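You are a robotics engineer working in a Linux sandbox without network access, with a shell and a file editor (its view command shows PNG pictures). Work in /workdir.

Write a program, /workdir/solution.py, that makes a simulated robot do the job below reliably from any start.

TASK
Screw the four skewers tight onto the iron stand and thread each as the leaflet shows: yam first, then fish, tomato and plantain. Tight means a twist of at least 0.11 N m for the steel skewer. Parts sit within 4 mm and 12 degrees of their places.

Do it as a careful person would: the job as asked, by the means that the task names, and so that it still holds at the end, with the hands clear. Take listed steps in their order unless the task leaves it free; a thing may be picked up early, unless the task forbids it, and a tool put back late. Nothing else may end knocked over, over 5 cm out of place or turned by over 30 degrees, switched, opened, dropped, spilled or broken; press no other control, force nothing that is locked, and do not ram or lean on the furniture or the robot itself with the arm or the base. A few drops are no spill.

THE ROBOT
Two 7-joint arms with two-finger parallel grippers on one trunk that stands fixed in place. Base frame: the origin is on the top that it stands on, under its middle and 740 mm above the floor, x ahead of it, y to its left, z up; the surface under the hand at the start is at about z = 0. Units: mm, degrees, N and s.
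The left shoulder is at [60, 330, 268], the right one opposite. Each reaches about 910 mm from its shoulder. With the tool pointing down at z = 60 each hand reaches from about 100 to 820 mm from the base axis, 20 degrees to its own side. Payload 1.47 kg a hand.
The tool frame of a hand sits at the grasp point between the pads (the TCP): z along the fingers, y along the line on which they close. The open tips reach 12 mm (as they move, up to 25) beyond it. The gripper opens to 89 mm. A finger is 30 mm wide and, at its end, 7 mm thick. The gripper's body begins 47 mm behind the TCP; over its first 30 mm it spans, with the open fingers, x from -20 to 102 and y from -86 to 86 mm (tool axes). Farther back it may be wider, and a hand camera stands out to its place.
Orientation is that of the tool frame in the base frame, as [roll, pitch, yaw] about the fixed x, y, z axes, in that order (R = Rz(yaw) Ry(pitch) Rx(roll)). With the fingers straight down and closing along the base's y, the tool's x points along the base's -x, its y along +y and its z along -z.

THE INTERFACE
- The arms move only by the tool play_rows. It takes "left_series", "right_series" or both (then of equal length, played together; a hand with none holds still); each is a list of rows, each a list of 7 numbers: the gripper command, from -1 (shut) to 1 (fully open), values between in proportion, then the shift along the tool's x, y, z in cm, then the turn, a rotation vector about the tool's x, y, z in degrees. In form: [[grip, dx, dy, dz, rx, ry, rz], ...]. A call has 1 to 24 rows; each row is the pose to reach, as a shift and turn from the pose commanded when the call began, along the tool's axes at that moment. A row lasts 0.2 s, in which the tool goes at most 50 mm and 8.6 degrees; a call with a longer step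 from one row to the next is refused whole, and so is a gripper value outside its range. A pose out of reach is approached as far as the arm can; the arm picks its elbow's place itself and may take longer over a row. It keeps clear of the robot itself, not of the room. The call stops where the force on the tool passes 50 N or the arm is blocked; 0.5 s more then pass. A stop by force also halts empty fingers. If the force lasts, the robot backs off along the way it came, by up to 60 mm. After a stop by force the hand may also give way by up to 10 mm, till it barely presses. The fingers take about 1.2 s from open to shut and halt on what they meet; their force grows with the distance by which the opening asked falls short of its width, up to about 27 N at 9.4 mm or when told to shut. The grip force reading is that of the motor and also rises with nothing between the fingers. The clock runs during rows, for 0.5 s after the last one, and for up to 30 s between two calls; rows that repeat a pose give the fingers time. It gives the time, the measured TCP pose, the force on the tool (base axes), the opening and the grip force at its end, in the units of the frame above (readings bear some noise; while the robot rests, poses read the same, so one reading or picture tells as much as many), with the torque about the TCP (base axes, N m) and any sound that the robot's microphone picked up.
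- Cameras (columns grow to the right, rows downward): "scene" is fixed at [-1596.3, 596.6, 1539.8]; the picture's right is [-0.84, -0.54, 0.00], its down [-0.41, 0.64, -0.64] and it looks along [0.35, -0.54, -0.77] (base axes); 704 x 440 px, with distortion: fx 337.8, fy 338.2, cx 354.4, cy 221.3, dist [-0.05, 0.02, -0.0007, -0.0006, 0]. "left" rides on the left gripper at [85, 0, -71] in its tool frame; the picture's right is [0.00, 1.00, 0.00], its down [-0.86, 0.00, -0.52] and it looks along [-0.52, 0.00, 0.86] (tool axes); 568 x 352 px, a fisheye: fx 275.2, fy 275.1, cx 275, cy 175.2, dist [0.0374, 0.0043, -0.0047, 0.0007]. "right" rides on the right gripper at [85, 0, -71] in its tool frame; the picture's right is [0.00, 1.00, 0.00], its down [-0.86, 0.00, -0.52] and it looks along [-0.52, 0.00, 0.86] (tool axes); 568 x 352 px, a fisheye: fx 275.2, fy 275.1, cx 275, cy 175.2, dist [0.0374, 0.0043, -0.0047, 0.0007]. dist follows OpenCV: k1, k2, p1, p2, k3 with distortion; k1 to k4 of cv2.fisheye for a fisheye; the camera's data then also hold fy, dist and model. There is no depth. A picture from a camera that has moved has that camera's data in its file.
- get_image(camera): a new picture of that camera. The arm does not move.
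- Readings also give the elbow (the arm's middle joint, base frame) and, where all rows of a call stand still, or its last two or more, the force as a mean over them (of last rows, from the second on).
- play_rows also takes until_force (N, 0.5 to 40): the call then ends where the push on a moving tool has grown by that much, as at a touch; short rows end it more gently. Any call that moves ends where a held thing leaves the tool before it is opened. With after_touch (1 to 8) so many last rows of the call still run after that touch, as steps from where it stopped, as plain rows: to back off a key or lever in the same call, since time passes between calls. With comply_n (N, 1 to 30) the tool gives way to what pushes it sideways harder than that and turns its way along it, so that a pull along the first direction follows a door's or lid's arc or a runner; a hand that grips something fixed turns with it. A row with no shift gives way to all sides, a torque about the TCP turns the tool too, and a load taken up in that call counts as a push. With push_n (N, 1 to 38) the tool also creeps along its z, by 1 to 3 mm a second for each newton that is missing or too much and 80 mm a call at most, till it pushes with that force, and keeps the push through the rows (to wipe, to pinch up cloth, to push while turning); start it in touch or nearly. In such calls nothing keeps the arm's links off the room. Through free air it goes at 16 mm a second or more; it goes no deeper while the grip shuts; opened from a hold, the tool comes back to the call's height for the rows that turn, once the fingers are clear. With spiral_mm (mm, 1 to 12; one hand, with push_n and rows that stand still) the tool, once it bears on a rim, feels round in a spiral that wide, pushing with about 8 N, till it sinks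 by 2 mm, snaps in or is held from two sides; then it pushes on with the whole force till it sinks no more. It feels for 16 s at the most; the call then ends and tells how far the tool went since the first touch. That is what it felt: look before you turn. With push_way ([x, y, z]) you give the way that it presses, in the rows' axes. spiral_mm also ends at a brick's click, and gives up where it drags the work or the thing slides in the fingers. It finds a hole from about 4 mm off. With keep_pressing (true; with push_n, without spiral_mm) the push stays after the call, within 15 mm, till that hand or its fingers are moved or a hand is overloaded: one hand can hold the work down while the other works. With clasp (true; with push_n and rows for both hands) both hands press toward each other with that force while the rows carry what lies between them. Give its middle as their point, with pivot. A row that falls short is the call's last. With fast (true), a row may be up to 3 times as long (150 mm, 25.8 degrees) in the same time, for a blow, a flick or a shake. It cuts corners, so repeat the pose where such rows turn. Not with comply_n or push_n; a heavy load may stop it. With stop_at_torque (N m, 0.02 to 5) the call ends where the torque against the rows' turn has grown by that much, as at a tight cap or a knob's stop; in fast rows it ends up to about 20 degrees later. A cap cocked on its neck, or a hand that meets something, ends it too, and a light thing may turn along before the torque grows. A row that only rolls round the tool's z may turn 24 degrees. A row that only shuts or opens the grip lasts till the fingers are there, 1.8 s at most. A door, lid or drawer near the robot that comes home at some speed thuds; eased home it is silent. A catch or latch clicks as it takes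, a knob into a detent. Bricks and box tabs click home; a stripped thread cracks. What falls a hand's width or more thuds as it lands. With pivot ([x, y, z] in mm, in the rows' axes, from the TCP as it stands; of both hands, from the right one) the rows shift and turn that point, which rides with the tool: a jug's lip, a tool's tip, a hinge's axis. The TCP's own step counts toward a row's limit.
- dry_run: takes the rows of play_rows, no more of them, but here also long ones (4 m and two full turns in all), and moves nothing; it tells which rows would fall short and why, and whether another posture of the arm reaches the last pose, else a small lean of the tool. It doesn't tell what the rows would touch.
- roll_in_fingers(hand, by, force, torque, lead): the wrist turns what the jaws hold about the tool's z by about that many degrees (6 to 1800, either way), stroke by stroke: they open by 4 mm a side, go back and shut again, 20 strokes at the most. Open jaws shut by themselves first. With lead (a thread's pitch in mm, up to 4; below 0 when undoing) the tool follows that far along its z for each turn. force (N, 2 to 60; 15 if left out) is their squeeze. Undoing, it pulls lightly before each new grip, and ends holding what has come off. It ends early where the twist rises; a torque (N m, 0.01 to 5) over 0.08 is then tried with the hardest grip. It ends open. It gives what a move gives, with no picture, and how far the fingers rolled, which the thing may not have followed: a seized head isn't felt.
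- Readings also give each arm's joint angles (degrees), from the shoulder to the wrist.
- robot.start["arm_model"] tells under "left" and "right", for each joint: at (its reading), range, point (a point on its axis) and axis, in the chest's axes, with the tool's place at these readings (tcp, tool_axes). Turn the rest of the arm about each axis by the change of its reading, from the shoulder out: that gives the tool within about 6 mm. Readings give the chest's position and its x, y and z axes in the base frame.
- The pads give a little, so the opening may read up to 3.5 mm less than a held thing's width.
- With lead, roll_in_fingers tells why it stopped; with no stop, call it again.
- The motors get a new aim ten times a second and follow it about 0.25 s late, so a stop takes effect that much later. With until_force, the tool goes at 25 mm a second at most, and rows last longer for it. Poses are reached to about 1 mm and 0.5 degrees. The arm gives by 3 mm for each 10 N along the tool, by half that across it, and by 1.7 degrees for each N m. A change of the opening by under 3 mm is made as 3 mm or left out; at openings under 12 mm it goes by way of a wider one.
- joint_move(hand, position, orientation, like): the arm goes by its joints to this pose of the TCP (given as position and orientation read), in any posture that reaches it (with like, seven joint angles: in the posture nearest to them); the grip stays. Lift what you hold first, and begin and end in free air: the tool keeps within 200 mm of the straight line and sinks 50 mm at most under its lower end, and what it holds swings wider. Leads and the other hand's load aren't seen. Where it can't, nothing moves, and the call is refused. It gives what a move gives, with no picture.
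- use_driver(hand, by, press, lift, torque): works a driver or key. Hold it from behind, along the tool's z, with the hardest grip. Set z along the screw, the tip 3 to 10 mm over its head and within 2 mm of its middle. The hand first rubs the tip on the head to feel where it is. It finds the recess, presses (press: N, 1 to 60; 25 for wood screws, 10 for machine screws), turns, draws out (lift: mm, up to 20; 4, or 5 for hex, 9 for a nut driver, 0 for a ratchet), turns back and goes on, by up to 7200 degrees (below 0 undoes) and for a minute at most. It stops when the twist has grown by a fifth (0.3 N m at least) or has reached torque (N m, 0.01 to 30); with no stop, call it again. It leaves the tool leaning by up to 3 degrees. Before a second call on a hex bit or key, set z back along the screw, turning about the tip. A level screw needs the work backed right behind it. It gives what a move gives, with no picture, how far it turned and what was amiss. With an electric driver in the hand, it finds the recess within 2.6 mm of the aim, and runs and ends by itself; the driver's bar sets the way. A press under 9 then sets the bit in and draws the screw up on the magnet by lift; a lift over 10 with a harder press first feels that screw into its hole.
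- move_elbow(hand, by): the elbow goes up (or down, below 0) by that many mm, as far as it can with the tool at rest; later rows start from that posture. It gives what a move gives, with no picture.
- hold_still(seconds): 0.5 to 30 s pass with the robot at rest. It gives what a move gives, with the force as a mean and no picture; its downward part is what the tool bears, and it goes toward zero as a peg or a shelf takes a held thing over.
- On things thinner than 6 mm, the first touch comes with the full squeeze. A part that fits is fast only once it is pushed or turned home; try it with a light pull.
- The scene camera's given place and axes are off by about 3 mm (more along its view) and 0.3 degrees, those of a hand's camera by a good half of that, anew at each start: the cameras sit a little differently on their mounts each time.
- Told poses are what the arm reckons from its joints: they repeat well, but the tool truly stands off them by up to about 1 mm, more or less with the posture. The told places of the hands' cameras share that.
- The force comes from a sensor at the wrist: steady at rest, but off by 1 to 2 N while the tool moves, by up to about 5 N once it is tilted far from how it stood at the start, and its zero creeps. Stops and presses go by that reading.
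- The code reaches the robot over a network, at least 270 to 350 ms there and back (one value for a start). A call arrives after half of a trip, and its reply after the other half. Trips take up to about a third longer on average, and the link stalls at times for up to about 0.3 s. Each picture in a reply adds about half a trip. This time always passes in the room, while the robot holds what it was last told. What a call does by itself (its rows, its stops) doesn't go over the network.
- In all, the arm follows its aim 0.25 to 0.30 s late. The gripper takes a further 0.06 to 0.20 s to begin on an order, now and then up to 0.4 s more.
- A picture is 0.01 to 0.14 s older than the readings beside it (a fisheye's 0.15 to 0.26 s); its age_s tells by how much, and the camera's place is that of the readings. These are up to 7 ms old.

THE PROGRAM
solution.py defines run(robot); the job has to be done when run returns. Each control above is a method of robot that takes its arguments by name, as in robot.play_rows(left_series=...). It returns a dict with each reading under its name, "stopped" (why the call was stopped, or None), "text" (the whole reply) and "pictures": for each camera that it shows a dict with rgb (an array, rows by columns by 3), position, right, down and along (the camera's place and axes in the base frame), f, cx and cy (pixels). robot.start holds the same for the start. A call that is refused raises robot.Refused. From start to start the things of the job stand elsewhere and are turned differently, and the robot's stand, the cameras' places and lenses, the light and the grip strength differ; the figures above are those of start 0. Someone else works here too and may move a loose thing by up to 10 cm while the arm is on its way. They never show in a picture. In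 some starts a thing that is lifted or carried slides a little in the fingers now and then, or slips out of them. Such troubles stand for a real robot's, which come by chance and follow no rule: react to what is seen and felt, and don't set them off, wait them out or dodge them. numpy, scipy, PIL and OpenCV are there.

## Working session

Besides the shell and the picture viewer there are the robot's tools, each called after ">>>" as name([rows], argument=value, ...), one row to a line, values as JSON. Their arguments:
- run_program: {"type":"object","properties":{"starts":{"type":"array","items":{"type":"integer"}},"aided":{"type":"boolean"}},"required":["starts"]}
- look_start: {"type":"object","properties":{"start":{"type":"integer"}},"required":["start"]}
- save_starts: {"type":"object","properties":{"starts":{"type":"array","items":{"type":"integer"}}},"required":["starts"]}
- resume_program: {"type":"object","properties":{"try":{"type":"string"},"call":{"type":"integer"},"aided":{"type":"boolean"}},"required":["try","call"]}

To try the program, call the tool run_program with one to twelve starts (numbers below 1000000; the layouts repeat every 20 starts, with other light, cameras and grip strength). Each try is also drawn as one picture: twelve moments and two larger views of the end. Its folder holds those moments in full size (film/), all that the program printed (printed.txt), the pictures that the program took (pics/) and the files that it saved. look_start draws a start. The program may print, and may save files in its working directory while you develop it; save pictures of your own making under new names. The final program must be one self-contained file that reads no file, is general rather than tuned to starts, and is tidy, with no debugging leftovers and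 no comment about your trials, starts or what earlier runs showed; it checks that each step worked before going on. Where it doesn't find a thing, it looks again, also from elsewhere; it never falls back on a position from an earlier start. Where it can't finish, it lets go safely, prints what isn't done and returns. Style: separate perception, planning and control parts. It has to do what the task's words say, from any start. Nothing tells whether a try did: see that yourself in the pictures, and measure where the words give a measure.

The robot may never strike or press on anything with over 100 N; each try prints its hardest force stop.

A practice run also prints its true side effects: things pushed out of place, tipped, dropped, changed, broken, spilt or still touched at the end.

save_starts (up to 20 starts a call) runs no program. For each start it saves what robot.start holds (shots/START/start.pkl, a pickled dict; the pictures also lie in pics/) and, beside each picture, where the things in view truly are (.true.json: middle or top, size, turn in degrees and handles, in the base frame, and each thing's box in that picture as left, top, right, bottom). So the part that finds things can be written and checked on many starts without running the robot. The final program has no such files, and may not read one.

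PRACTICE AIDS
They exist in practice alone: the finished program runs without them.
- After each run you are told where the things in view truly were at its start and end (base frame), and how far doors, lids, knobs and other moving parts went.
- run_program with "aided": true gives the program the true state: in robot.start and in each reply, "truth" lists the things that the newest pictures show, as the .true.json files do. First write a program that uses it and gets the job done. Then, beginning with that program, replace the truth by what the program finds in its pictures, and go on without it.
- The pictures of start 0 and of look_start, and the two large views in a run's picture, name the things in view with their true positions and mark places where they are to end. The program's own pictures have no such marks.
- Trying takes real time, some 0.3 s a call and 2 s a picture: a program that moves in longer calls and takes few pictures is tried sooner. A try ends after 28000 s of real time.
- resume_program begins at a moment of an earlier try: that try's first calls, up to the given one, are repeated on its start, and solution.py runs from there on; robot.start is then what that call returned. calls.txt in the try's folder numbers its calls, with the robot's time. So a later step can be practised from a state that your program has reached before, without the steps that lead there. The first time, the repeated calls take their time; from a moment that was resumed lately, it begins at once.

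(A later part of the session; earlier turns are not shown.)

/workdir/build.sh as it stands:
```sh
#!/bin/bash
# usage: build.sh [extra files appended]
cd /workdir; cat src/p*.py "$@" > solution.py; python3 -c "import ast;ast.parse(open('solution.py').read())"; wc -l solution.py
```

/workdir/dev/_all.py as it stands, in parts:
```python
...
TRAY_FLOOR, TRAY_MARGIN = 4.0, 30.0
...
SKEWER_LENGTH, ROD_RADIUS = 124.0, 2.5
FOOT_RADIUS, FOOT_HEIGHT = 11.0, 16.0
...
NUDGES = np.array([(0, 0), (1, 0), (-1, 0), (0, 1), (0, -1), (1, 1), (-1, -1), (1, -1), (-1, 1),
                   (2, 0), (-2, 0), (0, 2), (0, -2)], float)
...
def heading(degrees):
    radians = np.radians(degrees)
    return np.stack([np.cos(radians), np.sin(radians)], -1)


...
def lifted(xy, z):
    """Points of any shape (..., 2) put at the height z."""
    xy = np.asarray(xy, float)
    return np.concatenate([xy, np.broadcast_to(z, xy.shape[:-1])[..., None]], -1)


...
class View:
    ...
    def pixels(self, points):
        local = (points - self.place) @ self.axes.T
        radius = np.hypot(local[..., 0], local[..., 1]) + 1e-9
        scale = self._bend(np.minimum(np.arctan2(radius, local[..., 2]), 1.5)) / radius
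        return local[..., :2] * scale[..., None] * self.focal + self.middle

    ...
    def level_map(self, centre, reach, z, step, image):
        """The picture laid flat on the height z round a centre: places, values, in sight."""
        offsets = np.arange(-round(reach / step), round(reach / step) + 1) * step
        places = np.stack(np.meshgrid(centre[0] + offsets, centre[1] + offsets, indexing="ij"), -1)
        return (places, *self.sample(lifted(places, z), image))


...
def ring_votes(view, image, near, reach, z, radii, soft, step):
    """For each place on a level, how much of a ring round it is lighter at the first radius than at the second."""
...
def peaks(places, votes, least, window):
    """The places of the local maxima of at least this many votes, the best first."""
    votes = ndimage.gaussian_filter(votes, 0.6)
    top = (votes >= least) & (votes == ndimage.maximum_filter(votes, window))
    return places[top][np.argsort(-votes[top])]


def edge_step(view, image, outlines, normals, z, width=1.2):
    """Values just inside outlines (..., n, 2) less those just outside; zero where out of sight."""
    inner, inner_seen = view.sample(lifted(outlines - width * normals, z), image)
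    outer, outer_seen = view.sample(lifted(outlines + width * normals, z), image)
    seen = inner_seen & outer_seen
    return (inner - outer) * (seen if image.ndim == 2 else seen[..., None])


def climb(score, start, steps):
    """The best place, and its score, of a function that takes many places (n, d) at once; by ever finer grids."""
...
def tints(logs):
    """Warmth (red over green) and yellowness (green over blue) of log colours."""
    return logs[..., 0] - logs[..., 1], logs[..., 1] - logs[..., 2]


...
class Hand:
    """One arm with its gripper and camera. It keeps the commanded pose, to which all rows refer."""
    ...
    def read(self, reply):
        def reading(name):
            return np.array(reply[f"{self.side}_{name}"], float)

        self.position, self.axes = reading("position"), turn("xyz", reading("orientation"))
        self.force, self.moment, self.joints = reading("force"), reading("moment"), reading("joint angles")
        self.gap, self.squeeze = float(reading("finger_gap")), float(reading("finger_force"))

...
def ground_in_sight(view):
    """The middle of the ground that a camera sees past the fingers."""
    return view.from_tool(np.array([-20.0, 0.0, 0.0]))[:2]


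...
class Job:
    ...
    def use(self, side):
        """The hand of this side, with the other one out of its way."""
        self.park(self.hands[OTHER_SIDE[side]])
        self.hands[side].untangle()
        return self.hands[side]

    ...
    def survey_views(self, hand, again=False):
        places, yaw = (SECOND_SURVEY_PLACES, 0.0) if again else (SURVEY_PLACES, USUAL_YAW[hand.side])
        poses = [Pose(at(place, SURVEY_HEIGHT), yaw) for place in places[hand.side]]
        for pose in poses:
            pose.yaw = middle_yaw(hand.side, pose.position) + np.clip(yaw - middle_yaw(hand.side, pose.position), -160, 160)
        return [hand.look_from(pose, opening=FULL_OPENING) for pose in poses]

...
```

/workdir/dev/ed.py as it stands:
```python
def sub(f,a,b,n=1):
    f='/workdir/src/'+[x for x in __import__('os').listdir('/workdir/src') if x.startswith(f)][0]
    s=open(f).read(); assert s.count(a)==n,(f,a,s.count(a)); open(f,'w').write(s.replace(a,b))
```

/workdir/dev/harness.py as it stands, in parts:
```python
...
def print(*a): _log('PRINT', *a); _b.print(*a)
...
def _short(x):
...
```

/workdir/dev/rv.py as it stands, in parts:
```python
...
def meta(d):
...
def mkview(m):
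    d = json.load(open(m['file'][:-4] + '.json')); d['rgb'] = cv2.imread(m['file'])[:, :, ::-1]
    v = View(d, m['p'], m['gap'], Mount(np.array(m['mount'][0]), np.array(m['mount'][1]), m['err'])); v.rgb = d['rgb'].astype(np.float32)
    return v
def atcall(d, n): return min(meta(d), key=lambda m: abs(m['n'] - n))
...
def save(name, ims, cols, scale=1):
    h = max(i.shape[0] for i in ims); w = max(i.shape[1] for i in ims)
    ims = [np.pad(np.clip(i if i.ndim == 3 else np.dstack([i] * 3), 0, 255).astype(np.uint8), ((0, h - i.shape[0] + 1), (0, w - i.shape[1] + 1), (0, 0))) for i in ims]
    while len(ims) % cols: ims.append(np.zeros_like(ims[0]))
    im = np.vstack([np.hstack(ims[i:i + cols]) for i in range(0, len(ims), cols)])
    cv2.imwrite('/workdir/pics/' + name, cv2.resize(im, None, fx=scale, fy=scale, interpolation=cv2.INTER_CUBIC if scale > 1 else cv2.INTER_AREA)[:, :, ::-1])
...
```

View /workdir/pics/a.png

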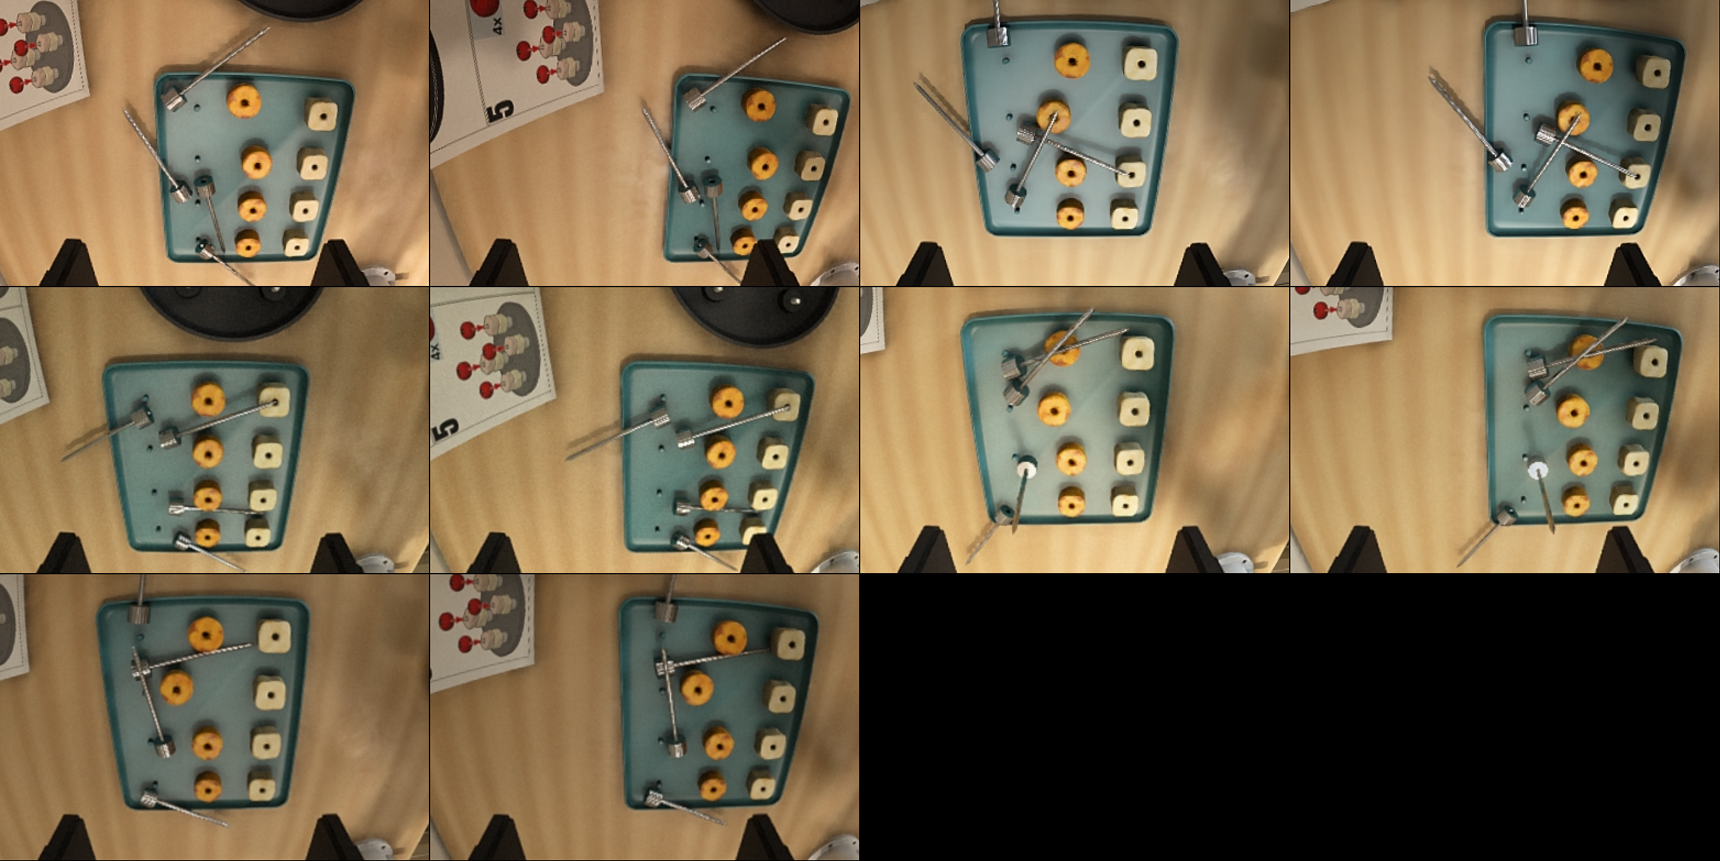

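```bash
cd /workdir/dev && cat > t21.py <<'EOF'
from rv import *
ims=[]
for d in sorted(glob.glob('/workdir/runs/027_*')):
    m=[m for m in meta(d) if m['tag']=='fallen'][2]
    v=mkview(m)
    p,l,s=v.level_map((350,90),150,15.,1.0,v.logs)
    w,y=tints(l)
    ims.append((np.exp(l)*s[...,None],np.dstack([128+w*300,y*400+40,0*w])*s[...,None], (y*500+40)*s))
save('a.png',[i[k] for k in (0,1,2) for i in ims],5,1)
EOF
python3 t21.py
```

```text
(no output)
```

View /workdir/pics/a.png

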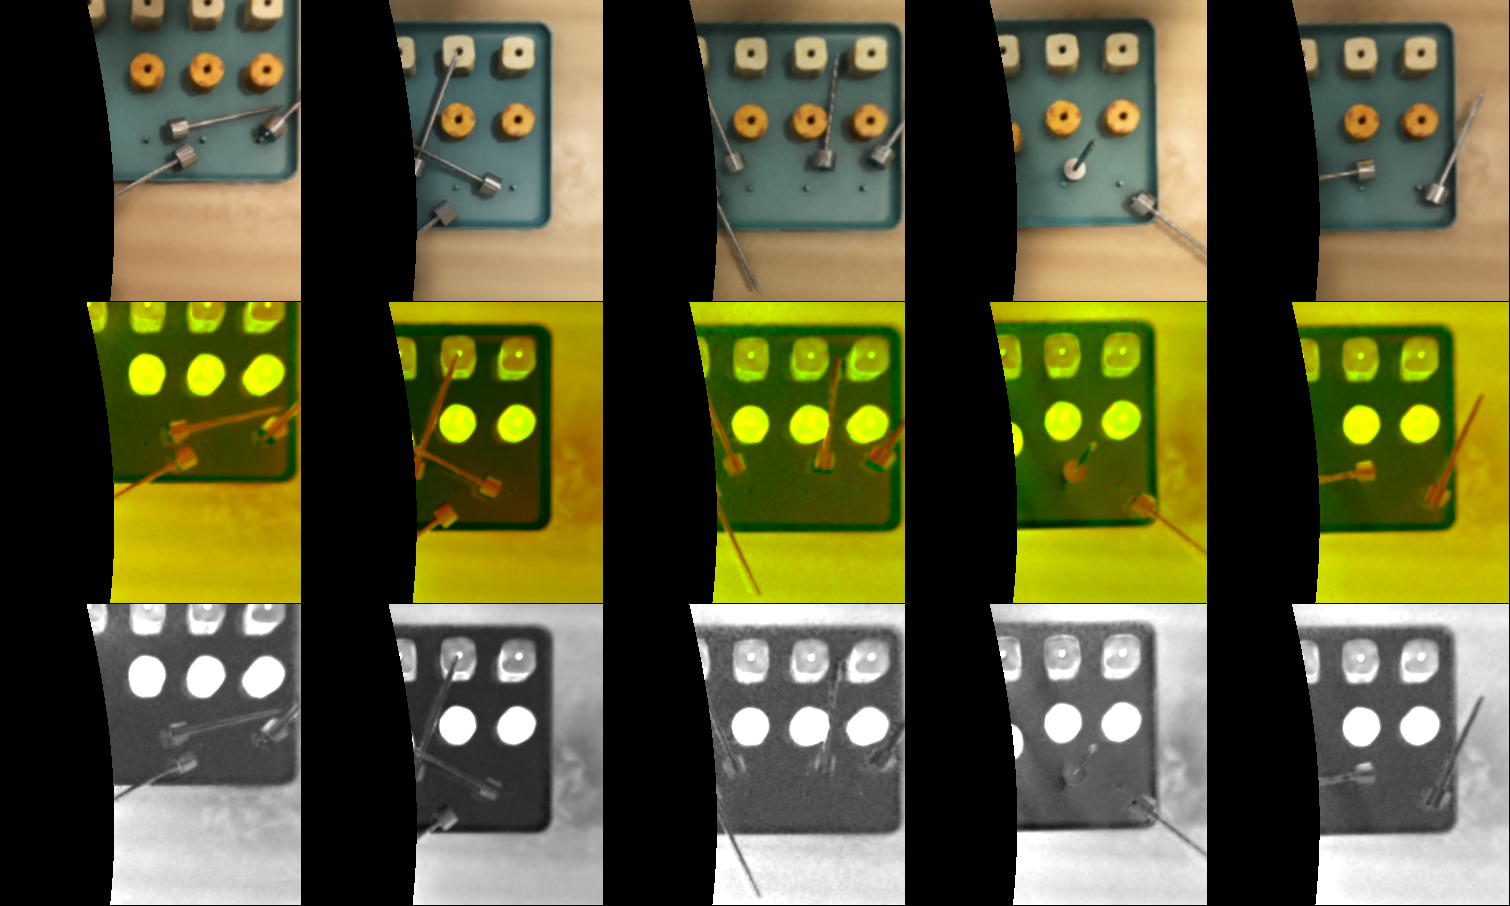

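```bash
cd /workdir/dev && python3 - <<'EOF'
from ed import sub
sub('p3','''@dataclass(eq=False)
class Piece:''','''@dataclass(eq=False)
class Fallen:
    """A skewer on its side: the middle of its foot, and the way that its tip points."""
    place: np.ndarray
    yaw: float
    quality: float
    floor: float = TRAY_FLOOR


@dataclass(eq=False)
class Piece:''')
sub('p3','''def food_round(view''','''def fit_fallen(view, greyness, near, floor):
    """The skewer on its side that best fits a foot seen near a place."""
    rod = np.stack([np.linspace(13, 85, 25), np.zeros(25)], -1)
    outline = np.array([(u, side * FOOT_RADIUS, 0, side) for u in (-6, -3, 0, 3, 6) for side in (1, -1)]
                       + [(end * FOOT_HEIGHT / 2, v, end, 0) for v in (-9, -7, 7, 9) for end in (1, -1)])

    def score(poses):
        axes = np.stack([heading(poses[:, 2]), heading(poses[:, 2] + 90)], 1)
        feet, across, z = poses[:, None, :2], axes[:, 1:], floor + FOOT_RADIUS
        edges = [edge_step(view, greyness, feet + rod @ axes + ROD_RADIUS * side, side, z, 2.0)
                 for side in (across, -across)]
        foot = edge_step(view, greyness, feet + outline[:, :2] @ axes, outline[:, 2:] @ axes, z, 2.0)
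        return np.tanh(np.minimum(*edges) / 0.08).mean(1) * 0.6 + np.tanh(foot / 0.08).mean(1) * 0.4

    poses = np.array([(*near + 2.0 * nudge, yaw) for nudge in NUDGES for yaw in range(0, 360, 2)])
    best, quality = climb(score, poses[np.argmax(score(poses))], [1.2, 1.2, 1.2])
    return Fallen(best[:2], best[2], quality, floor)


def find_fallen_skewers(view, near, reach, floor=TRAY_FLOOR):
    """The skewers that lie on their sides. Steel is warmer than the teal tray and less yellow than wood or food."""
    greyness = np.subtract(*tints(view.logs))
    places, votes = ring_votes(view, greyness, near, reach, floor + FOOT_RADIUS, (5.0, 17.0), 0.08, 1.5)
    fits = [fit_fallen(view, greyness, guess, floor) for guess in peaks(places, votes, 0.5, 13)]
    return [fallen for fallen in fits if fallen.quality > 0.2]


def food_round(view''')
EOF
cat > t22.py <<'EOF'
from rv import *
import time
ims=[]
L=[]
for d in sorted(glob.glob('/workdir/runs/027_*')):
    M=[m for m in meta(d) if m['tag']=='fallen']; L+=[M[0],M[1],M[4]]
L+=[atcall('025_start462',213)]
for m in L:
    v=mkview(m); t=time.time()
    F=find_fallen_skewers(v,ground_in_sight(v),220); t=time.time()-t
    im=cv2.imread(m['file'])[:,:,::-1].copy()
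    for f in F:
        a,b=v.pixels(lifted(np.array([f.place,f.place+85*heading(f.yaw)]),15.)).astype(int)
        c=(255,0,255) if f.quality>0.5 else (0,0,255)
        cv2.line(im,a,b,c,1); cv2.putText(im,'%d'%(100*f.quality),a+[4,-4],0,0.45,c,1)
    ims.append(im[:290,70:490])
print(t)
save('a.png',ims,4,1)
EOF
python3 t22.py
```

```text
0.7610776424407959
```

View /workdir/pics/a.png

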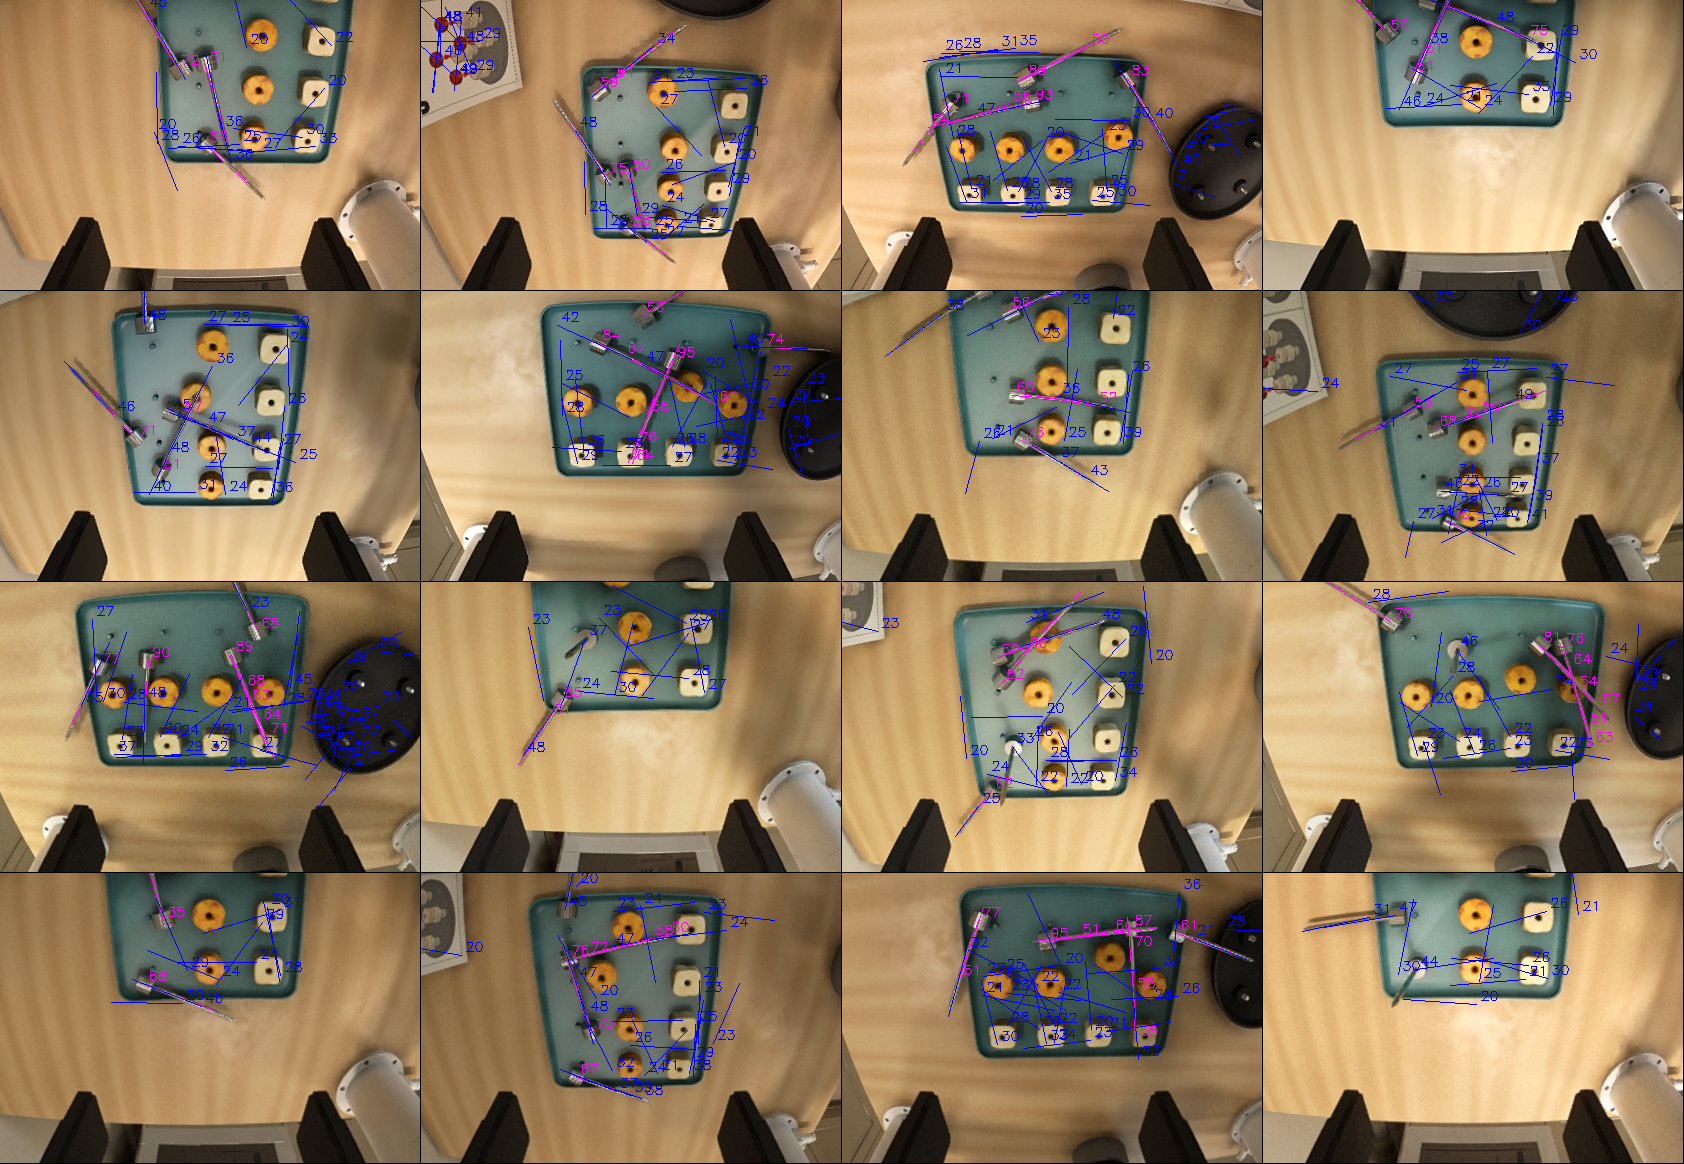

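```bash
cd /workdir/dev && python3 - <<'EOF'
import re
f='/workdir/src/p3_parts.py'; s=open(f).read()
a=s.index('def fit_fallen'); b=s.index('def food_round')
s=s[:a]+'''def fit_fallen(view, greyness, near, floor):
    """The skewer on its side that best fits a foot seen near a place."""
    def score(poses):
        feet, along, across = poses[:, None, :2], heading(poses[:, 2:]), heading(poses[:, 2:] + 90)

        def edge(lengths, offsets, outward, runs, soft):
            outline = feet + np.reshape(lengths, (-1, 1)) * along + np.reshape(offsets, (-1, 1)) * across
            step = edge_step(view, greyness, outline, outward, floor + FOOT_RADIUS, 2.0)
            return np.tanh(step.reshape(len(poses), runs, -1).mean(2) / soft)

        rod = np.minimum(*(edge(np.linspace(13, 85, 30), s * ROD_RADIUS, s * across, 5, 0.06) for s in (1, -1)))
        sides = np.minimum(*(edge(np.linspace(-6, 6, 7), s * FOOT_RADIUS, s * across, 1, 0.08) for s in (1, -1)))
        ends = sum(edge(s * FOOT_HEIGHT / 2, [-9, -8, -7, 7, 8, 9], s * along, 1, 0.12) for s in (1, -1))
        foot = 0.5 * sides[:, 0] + 0.25 * ends[:, 0]
        return 0.3 * (rod.mean(1) + foot) + 0.4 * np.minimum(rod.mean(1), foot)

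    poses = np.array([(*near + 2.0 * nudge, yaw) for nudge in NUDGES for yaw in range(0, 360, 2)])
    best, quality = climb(score, poses[np.argmax(score(poses))], [1.2, 1.2, 1.2])
    return Fallen(best[:2], best[2], quality, floor)


def find_fallen_skewers(view, near, reach, floor=TRAY_FLOOR):
    """The skewers that lie on their sides. Steel is warmer than the teal tray and less yellow than wood or food."""
    greyness = np.subtract(*tints(view.logs))
    places, votes = ring_votes(view, greyness, near, reach, floor + FOOT_RADIUS, (5.0, 17.0), 0.08, 1.5)
    fits = [fit_fallen(view, greyness, guess, floor) for guess in peaks(places, votes, 0.5, 13)]
    return [fallen for fallen in fits if fallen.quality > 0.35]


'''+s[b:]
open(f,'w').write(s)
EOF
sed -i 's/f.quality>0.5/f.quality>0.55/' t22.py; python3 t22.py
```

```text
1.2211925983428955
```

View /workdir/pics/a.png

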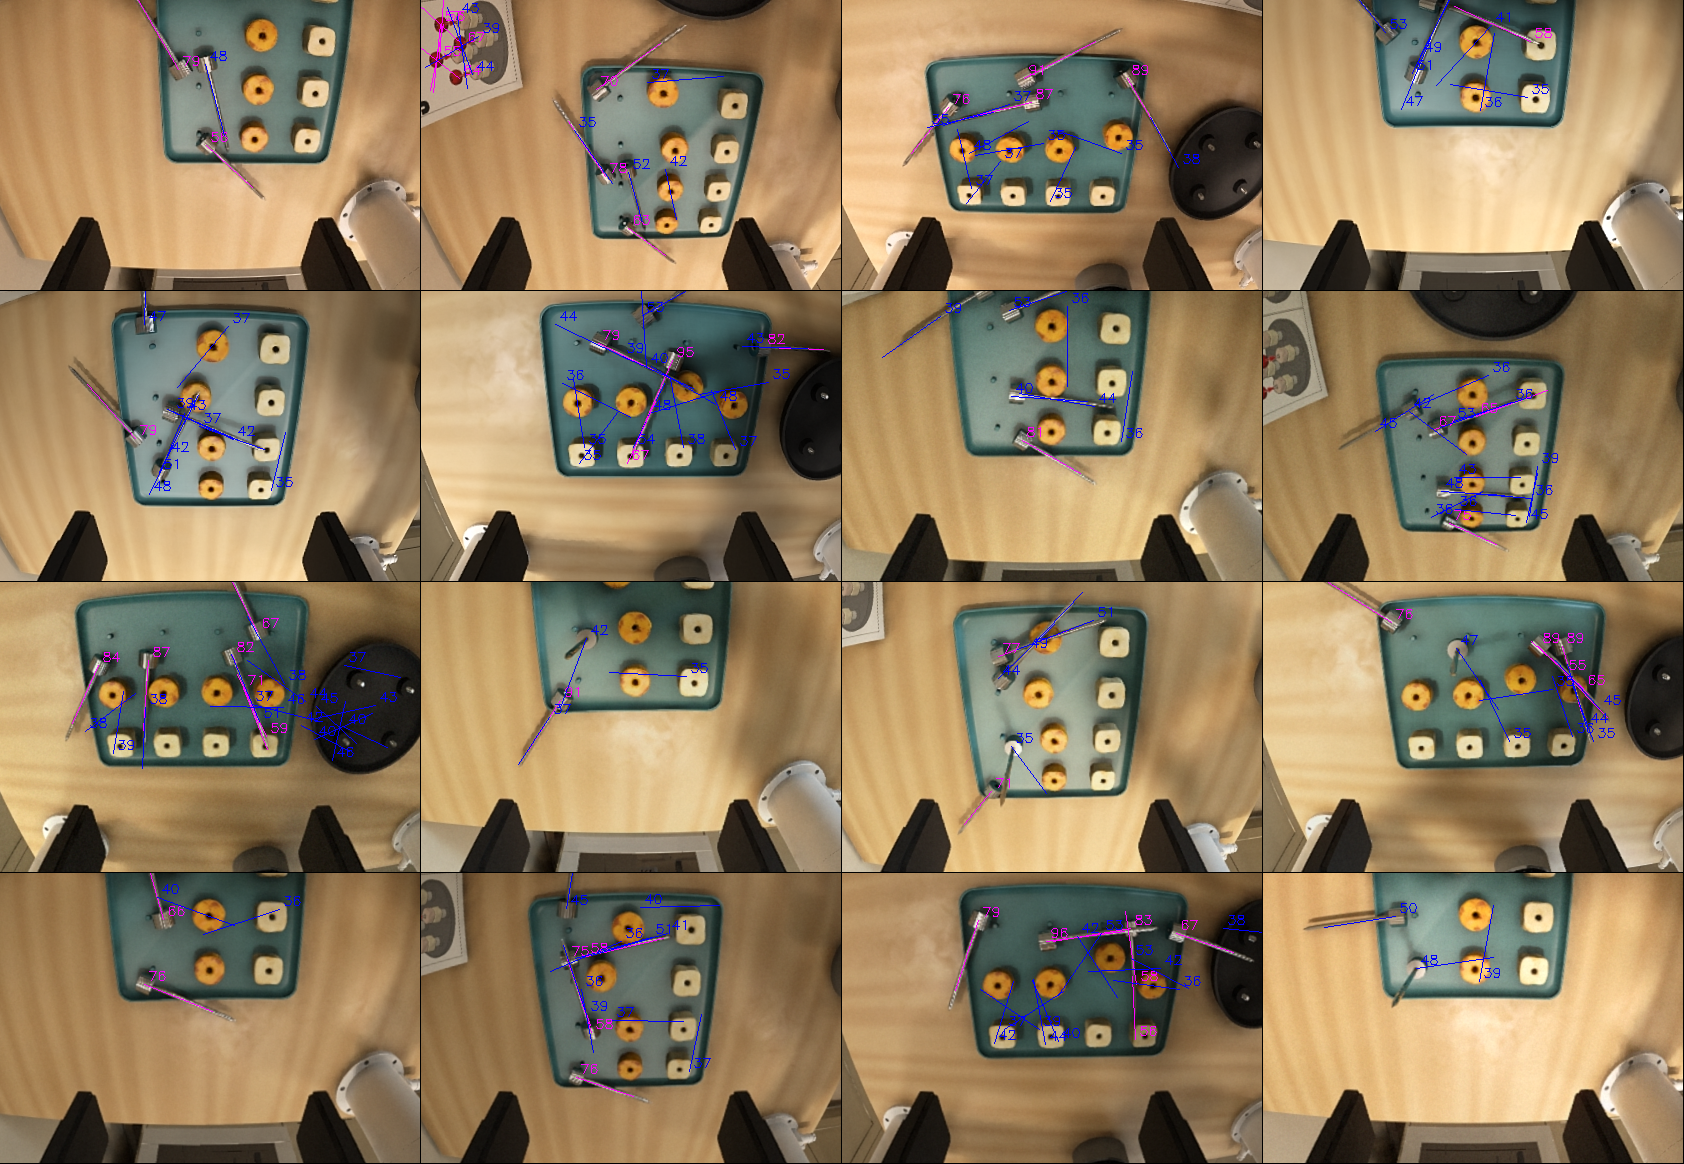

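```bash
cd /workdir && cat > dev/x5.py <<'EOF'
def _run(robot):
    s = robot.start
    for k in ('left', 'right'): print(k, s[k + '_position'], s[k + '_orientation'], s[k + '_joint angles'])
    job = Job(robot)
    f = Hand.play
    def play(h, poses, touch=None):
        try: return f(h, poses, touch)
        finally:
            if h.side == 'left': print(h.side, len(poses), _short(poses[-1]), h.position, h.joints)
    Hand.play = play
    job.use('right'); hand = job.use('left'); job.survey_views(hand)
EOF
./build.sh dev/harness.py dev/x5.py
```

```text
1544 solution.py
```

>>> run_program(starts=[469], aided=true)

```text
start 469: the program crashed; ended at 9 s after 3 calls; force stops 0; side effects: none; picture: runs/028_start469/film.png
truly, at the start (base frame, mm): iron skewer stand middle [248.0, -94.0, 13.0], turned -83.0 degrees; yam chunk middle [209.0, 252.0, 15.0], turned -90.0 degrees; fish chunk middle [198.0, -262.0, 15.0], turned -90.0 degrees; cherry tomato middle [198.0, -328.0, 17.0], turned -90.0 degrees; plantain chunk middle [273.0, 252.0, 14.0], turned -90.0 degrees; yam chunk middle [209.0, 194.0, 15.0], turned -90.0 degrees; fish chunk middle [256.0, -262.0, 15.0], turned -90.0 degrees; cherry tomato middle [256.0, -328.0, 17.0], turned -90.0 degrees; plantain chunk middle [273.0, 194.0, 14.0], turned -90.0 degrees; yam chunk middle [209.0, 136.0, 15.0], turned -90.0 degrees; fish chunk middle [314.0, -262.0, 15.0], turned -90.0 degrees; cherry tomato middle [314.0, -328.0, 17.0], turned -90.0 degrees; plantain chunk middle [273.0, 136.0, 14.0], turned -90.0 degrees; yam chunk middle [209.0, 78.0, 15.0], turned -90.0 degrees; fish chunk middle [372.0, -262.0, 15.0], turned -90.0 degrees; cherry tomato middle [372.0, -328.0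, 17.0], turned -90.0 degrees
truly, at the end (base frame, mm): iron skewer stand middle [248.0, -94.0, 13.0], turned -83.0 degrees; yam chunk middle [209.0, 252.0, 15.0], turned -90.0 degrees; fish chunk middle [198.0, -262.0, 15.0], turned -90.0 degrees; cherry tomato middle [198.0, -328.0, 17.0], turned -90.0 degrees; plantain chunk middle [273.0, 252.0, 14.0], turned -90.0 degrees; yam chunk middle [209.0, 194.0, 15.0], turned -90.0 degrees; fish chunk middle [256.0, -262.0, 15.0], turned -90.0 degrees; cherry tomato middle [256.0, -328.0, 17.0], turned -90.0 degrees; plantain chunk middle [273.0, 194.0, 14.0], turned -90.0 degrees; yam chunk middle [209.0, 136.0, 15.0], turned -90.0 degrees; fish chunk middle [314.0, -262.0, 15.0], turned -90.0 degrees; cherry tomato middle [314.0, -328.0, 17.0], turned -90.0 degrees; plantain chunk middle [273.0, 136.0, 14.0], turned -90.0 degrees; yam chunk middle [209.0, 78.0, 15.0], turned -90.0 degrees; fish chunk middle [372.0, -262.0, 15.0], turned -90.0 degrees; cherry tomato middle [372.0, -328.0, 17.0], turned -90.0 degrees
left [412.4, 380.4, 314.7] [-179.9, 0.0, 179.9] [-51.9, -30.3, 34.1, 125.4, 16.7, 80.8, 155.5]
right [387.4, -57.3, 289.0] [-180.0, 0.0, -180.0] [35.2, -10.2, 4.2, 117.8, 0.8, 72.3, -140.9]
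left 14 Pose([330. 350. 260.] 90 0) [329.1 350.2 260.3] [-136.4 -115.9   25.1  134.2   56.4  152.5  175.2]
left 8 Pose([330. 160. 240.] 90 0) [329.2 349.  260.7] [-136.2 -115.9   25.   134.2   56.3  152.6  175.3]
Traceback (most recent call last):
  File "solution.py", line 1531, in run
    try: _run(_Robot(robot))
         ~~~~^^^^^^^^^^^^^^^
  File "solution.py", line 1544, in _run
    job.use('right'); hand = job.use('left'); job.survey_views(hand)
                                              ~~~~~~~~~~~~~~~~^^^^^^
  File "solution.py", line 1507, in g
    try: r = f(*a, **k)
             ~^^^^^^^^^
  File "solution.py", line 983, in survey_views
    return [hand.look_from(pose, opening=FULL_OPENING) for pose in poses]
            ~~~~~~~~~~~~~~^^^^^^^^^^^^^^^^^^^^^^^^^^^^
  File "solution.py", line 871, in look_from
    self.travel(pose, **way)
    ~~~~~~~~~~~^^^^^^^^^^^^^
  File "solution.py", line 842, in travel
    self.move(goal, settle=True)
    ~~~~~~~~~^^^^^^^^^^^^^^^^^^^
  File "solution.py", line 822, in move
    return all(self.play(poses[row:row + ROWS_A_CALL], touch) for row in range(0, len(poses), ROWS_A_CALL))
  File "solution.py", line 822, in <genexpr>
    return all(self.play(poses[row:row + ROWS_A_CALL], touch) for row in range(0, len(poses), ROWS_A_CALL))
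               ~~~~~~~~~^^^^^^^^^^^^^^^^^^^^^^^^^^^^^^^^^^^^^
  File "solution.py", line 1540, in play
    try: return f(h, poses, touch)
                ~^^^^^^^^^^^^^^^^^
  File "solution.py", line 807, in play
    raise Setback(f"the {self.side} hand {stop or 'fell short of its pose'}")
<run_path>.Setback: the left hand fell short of its pose
```

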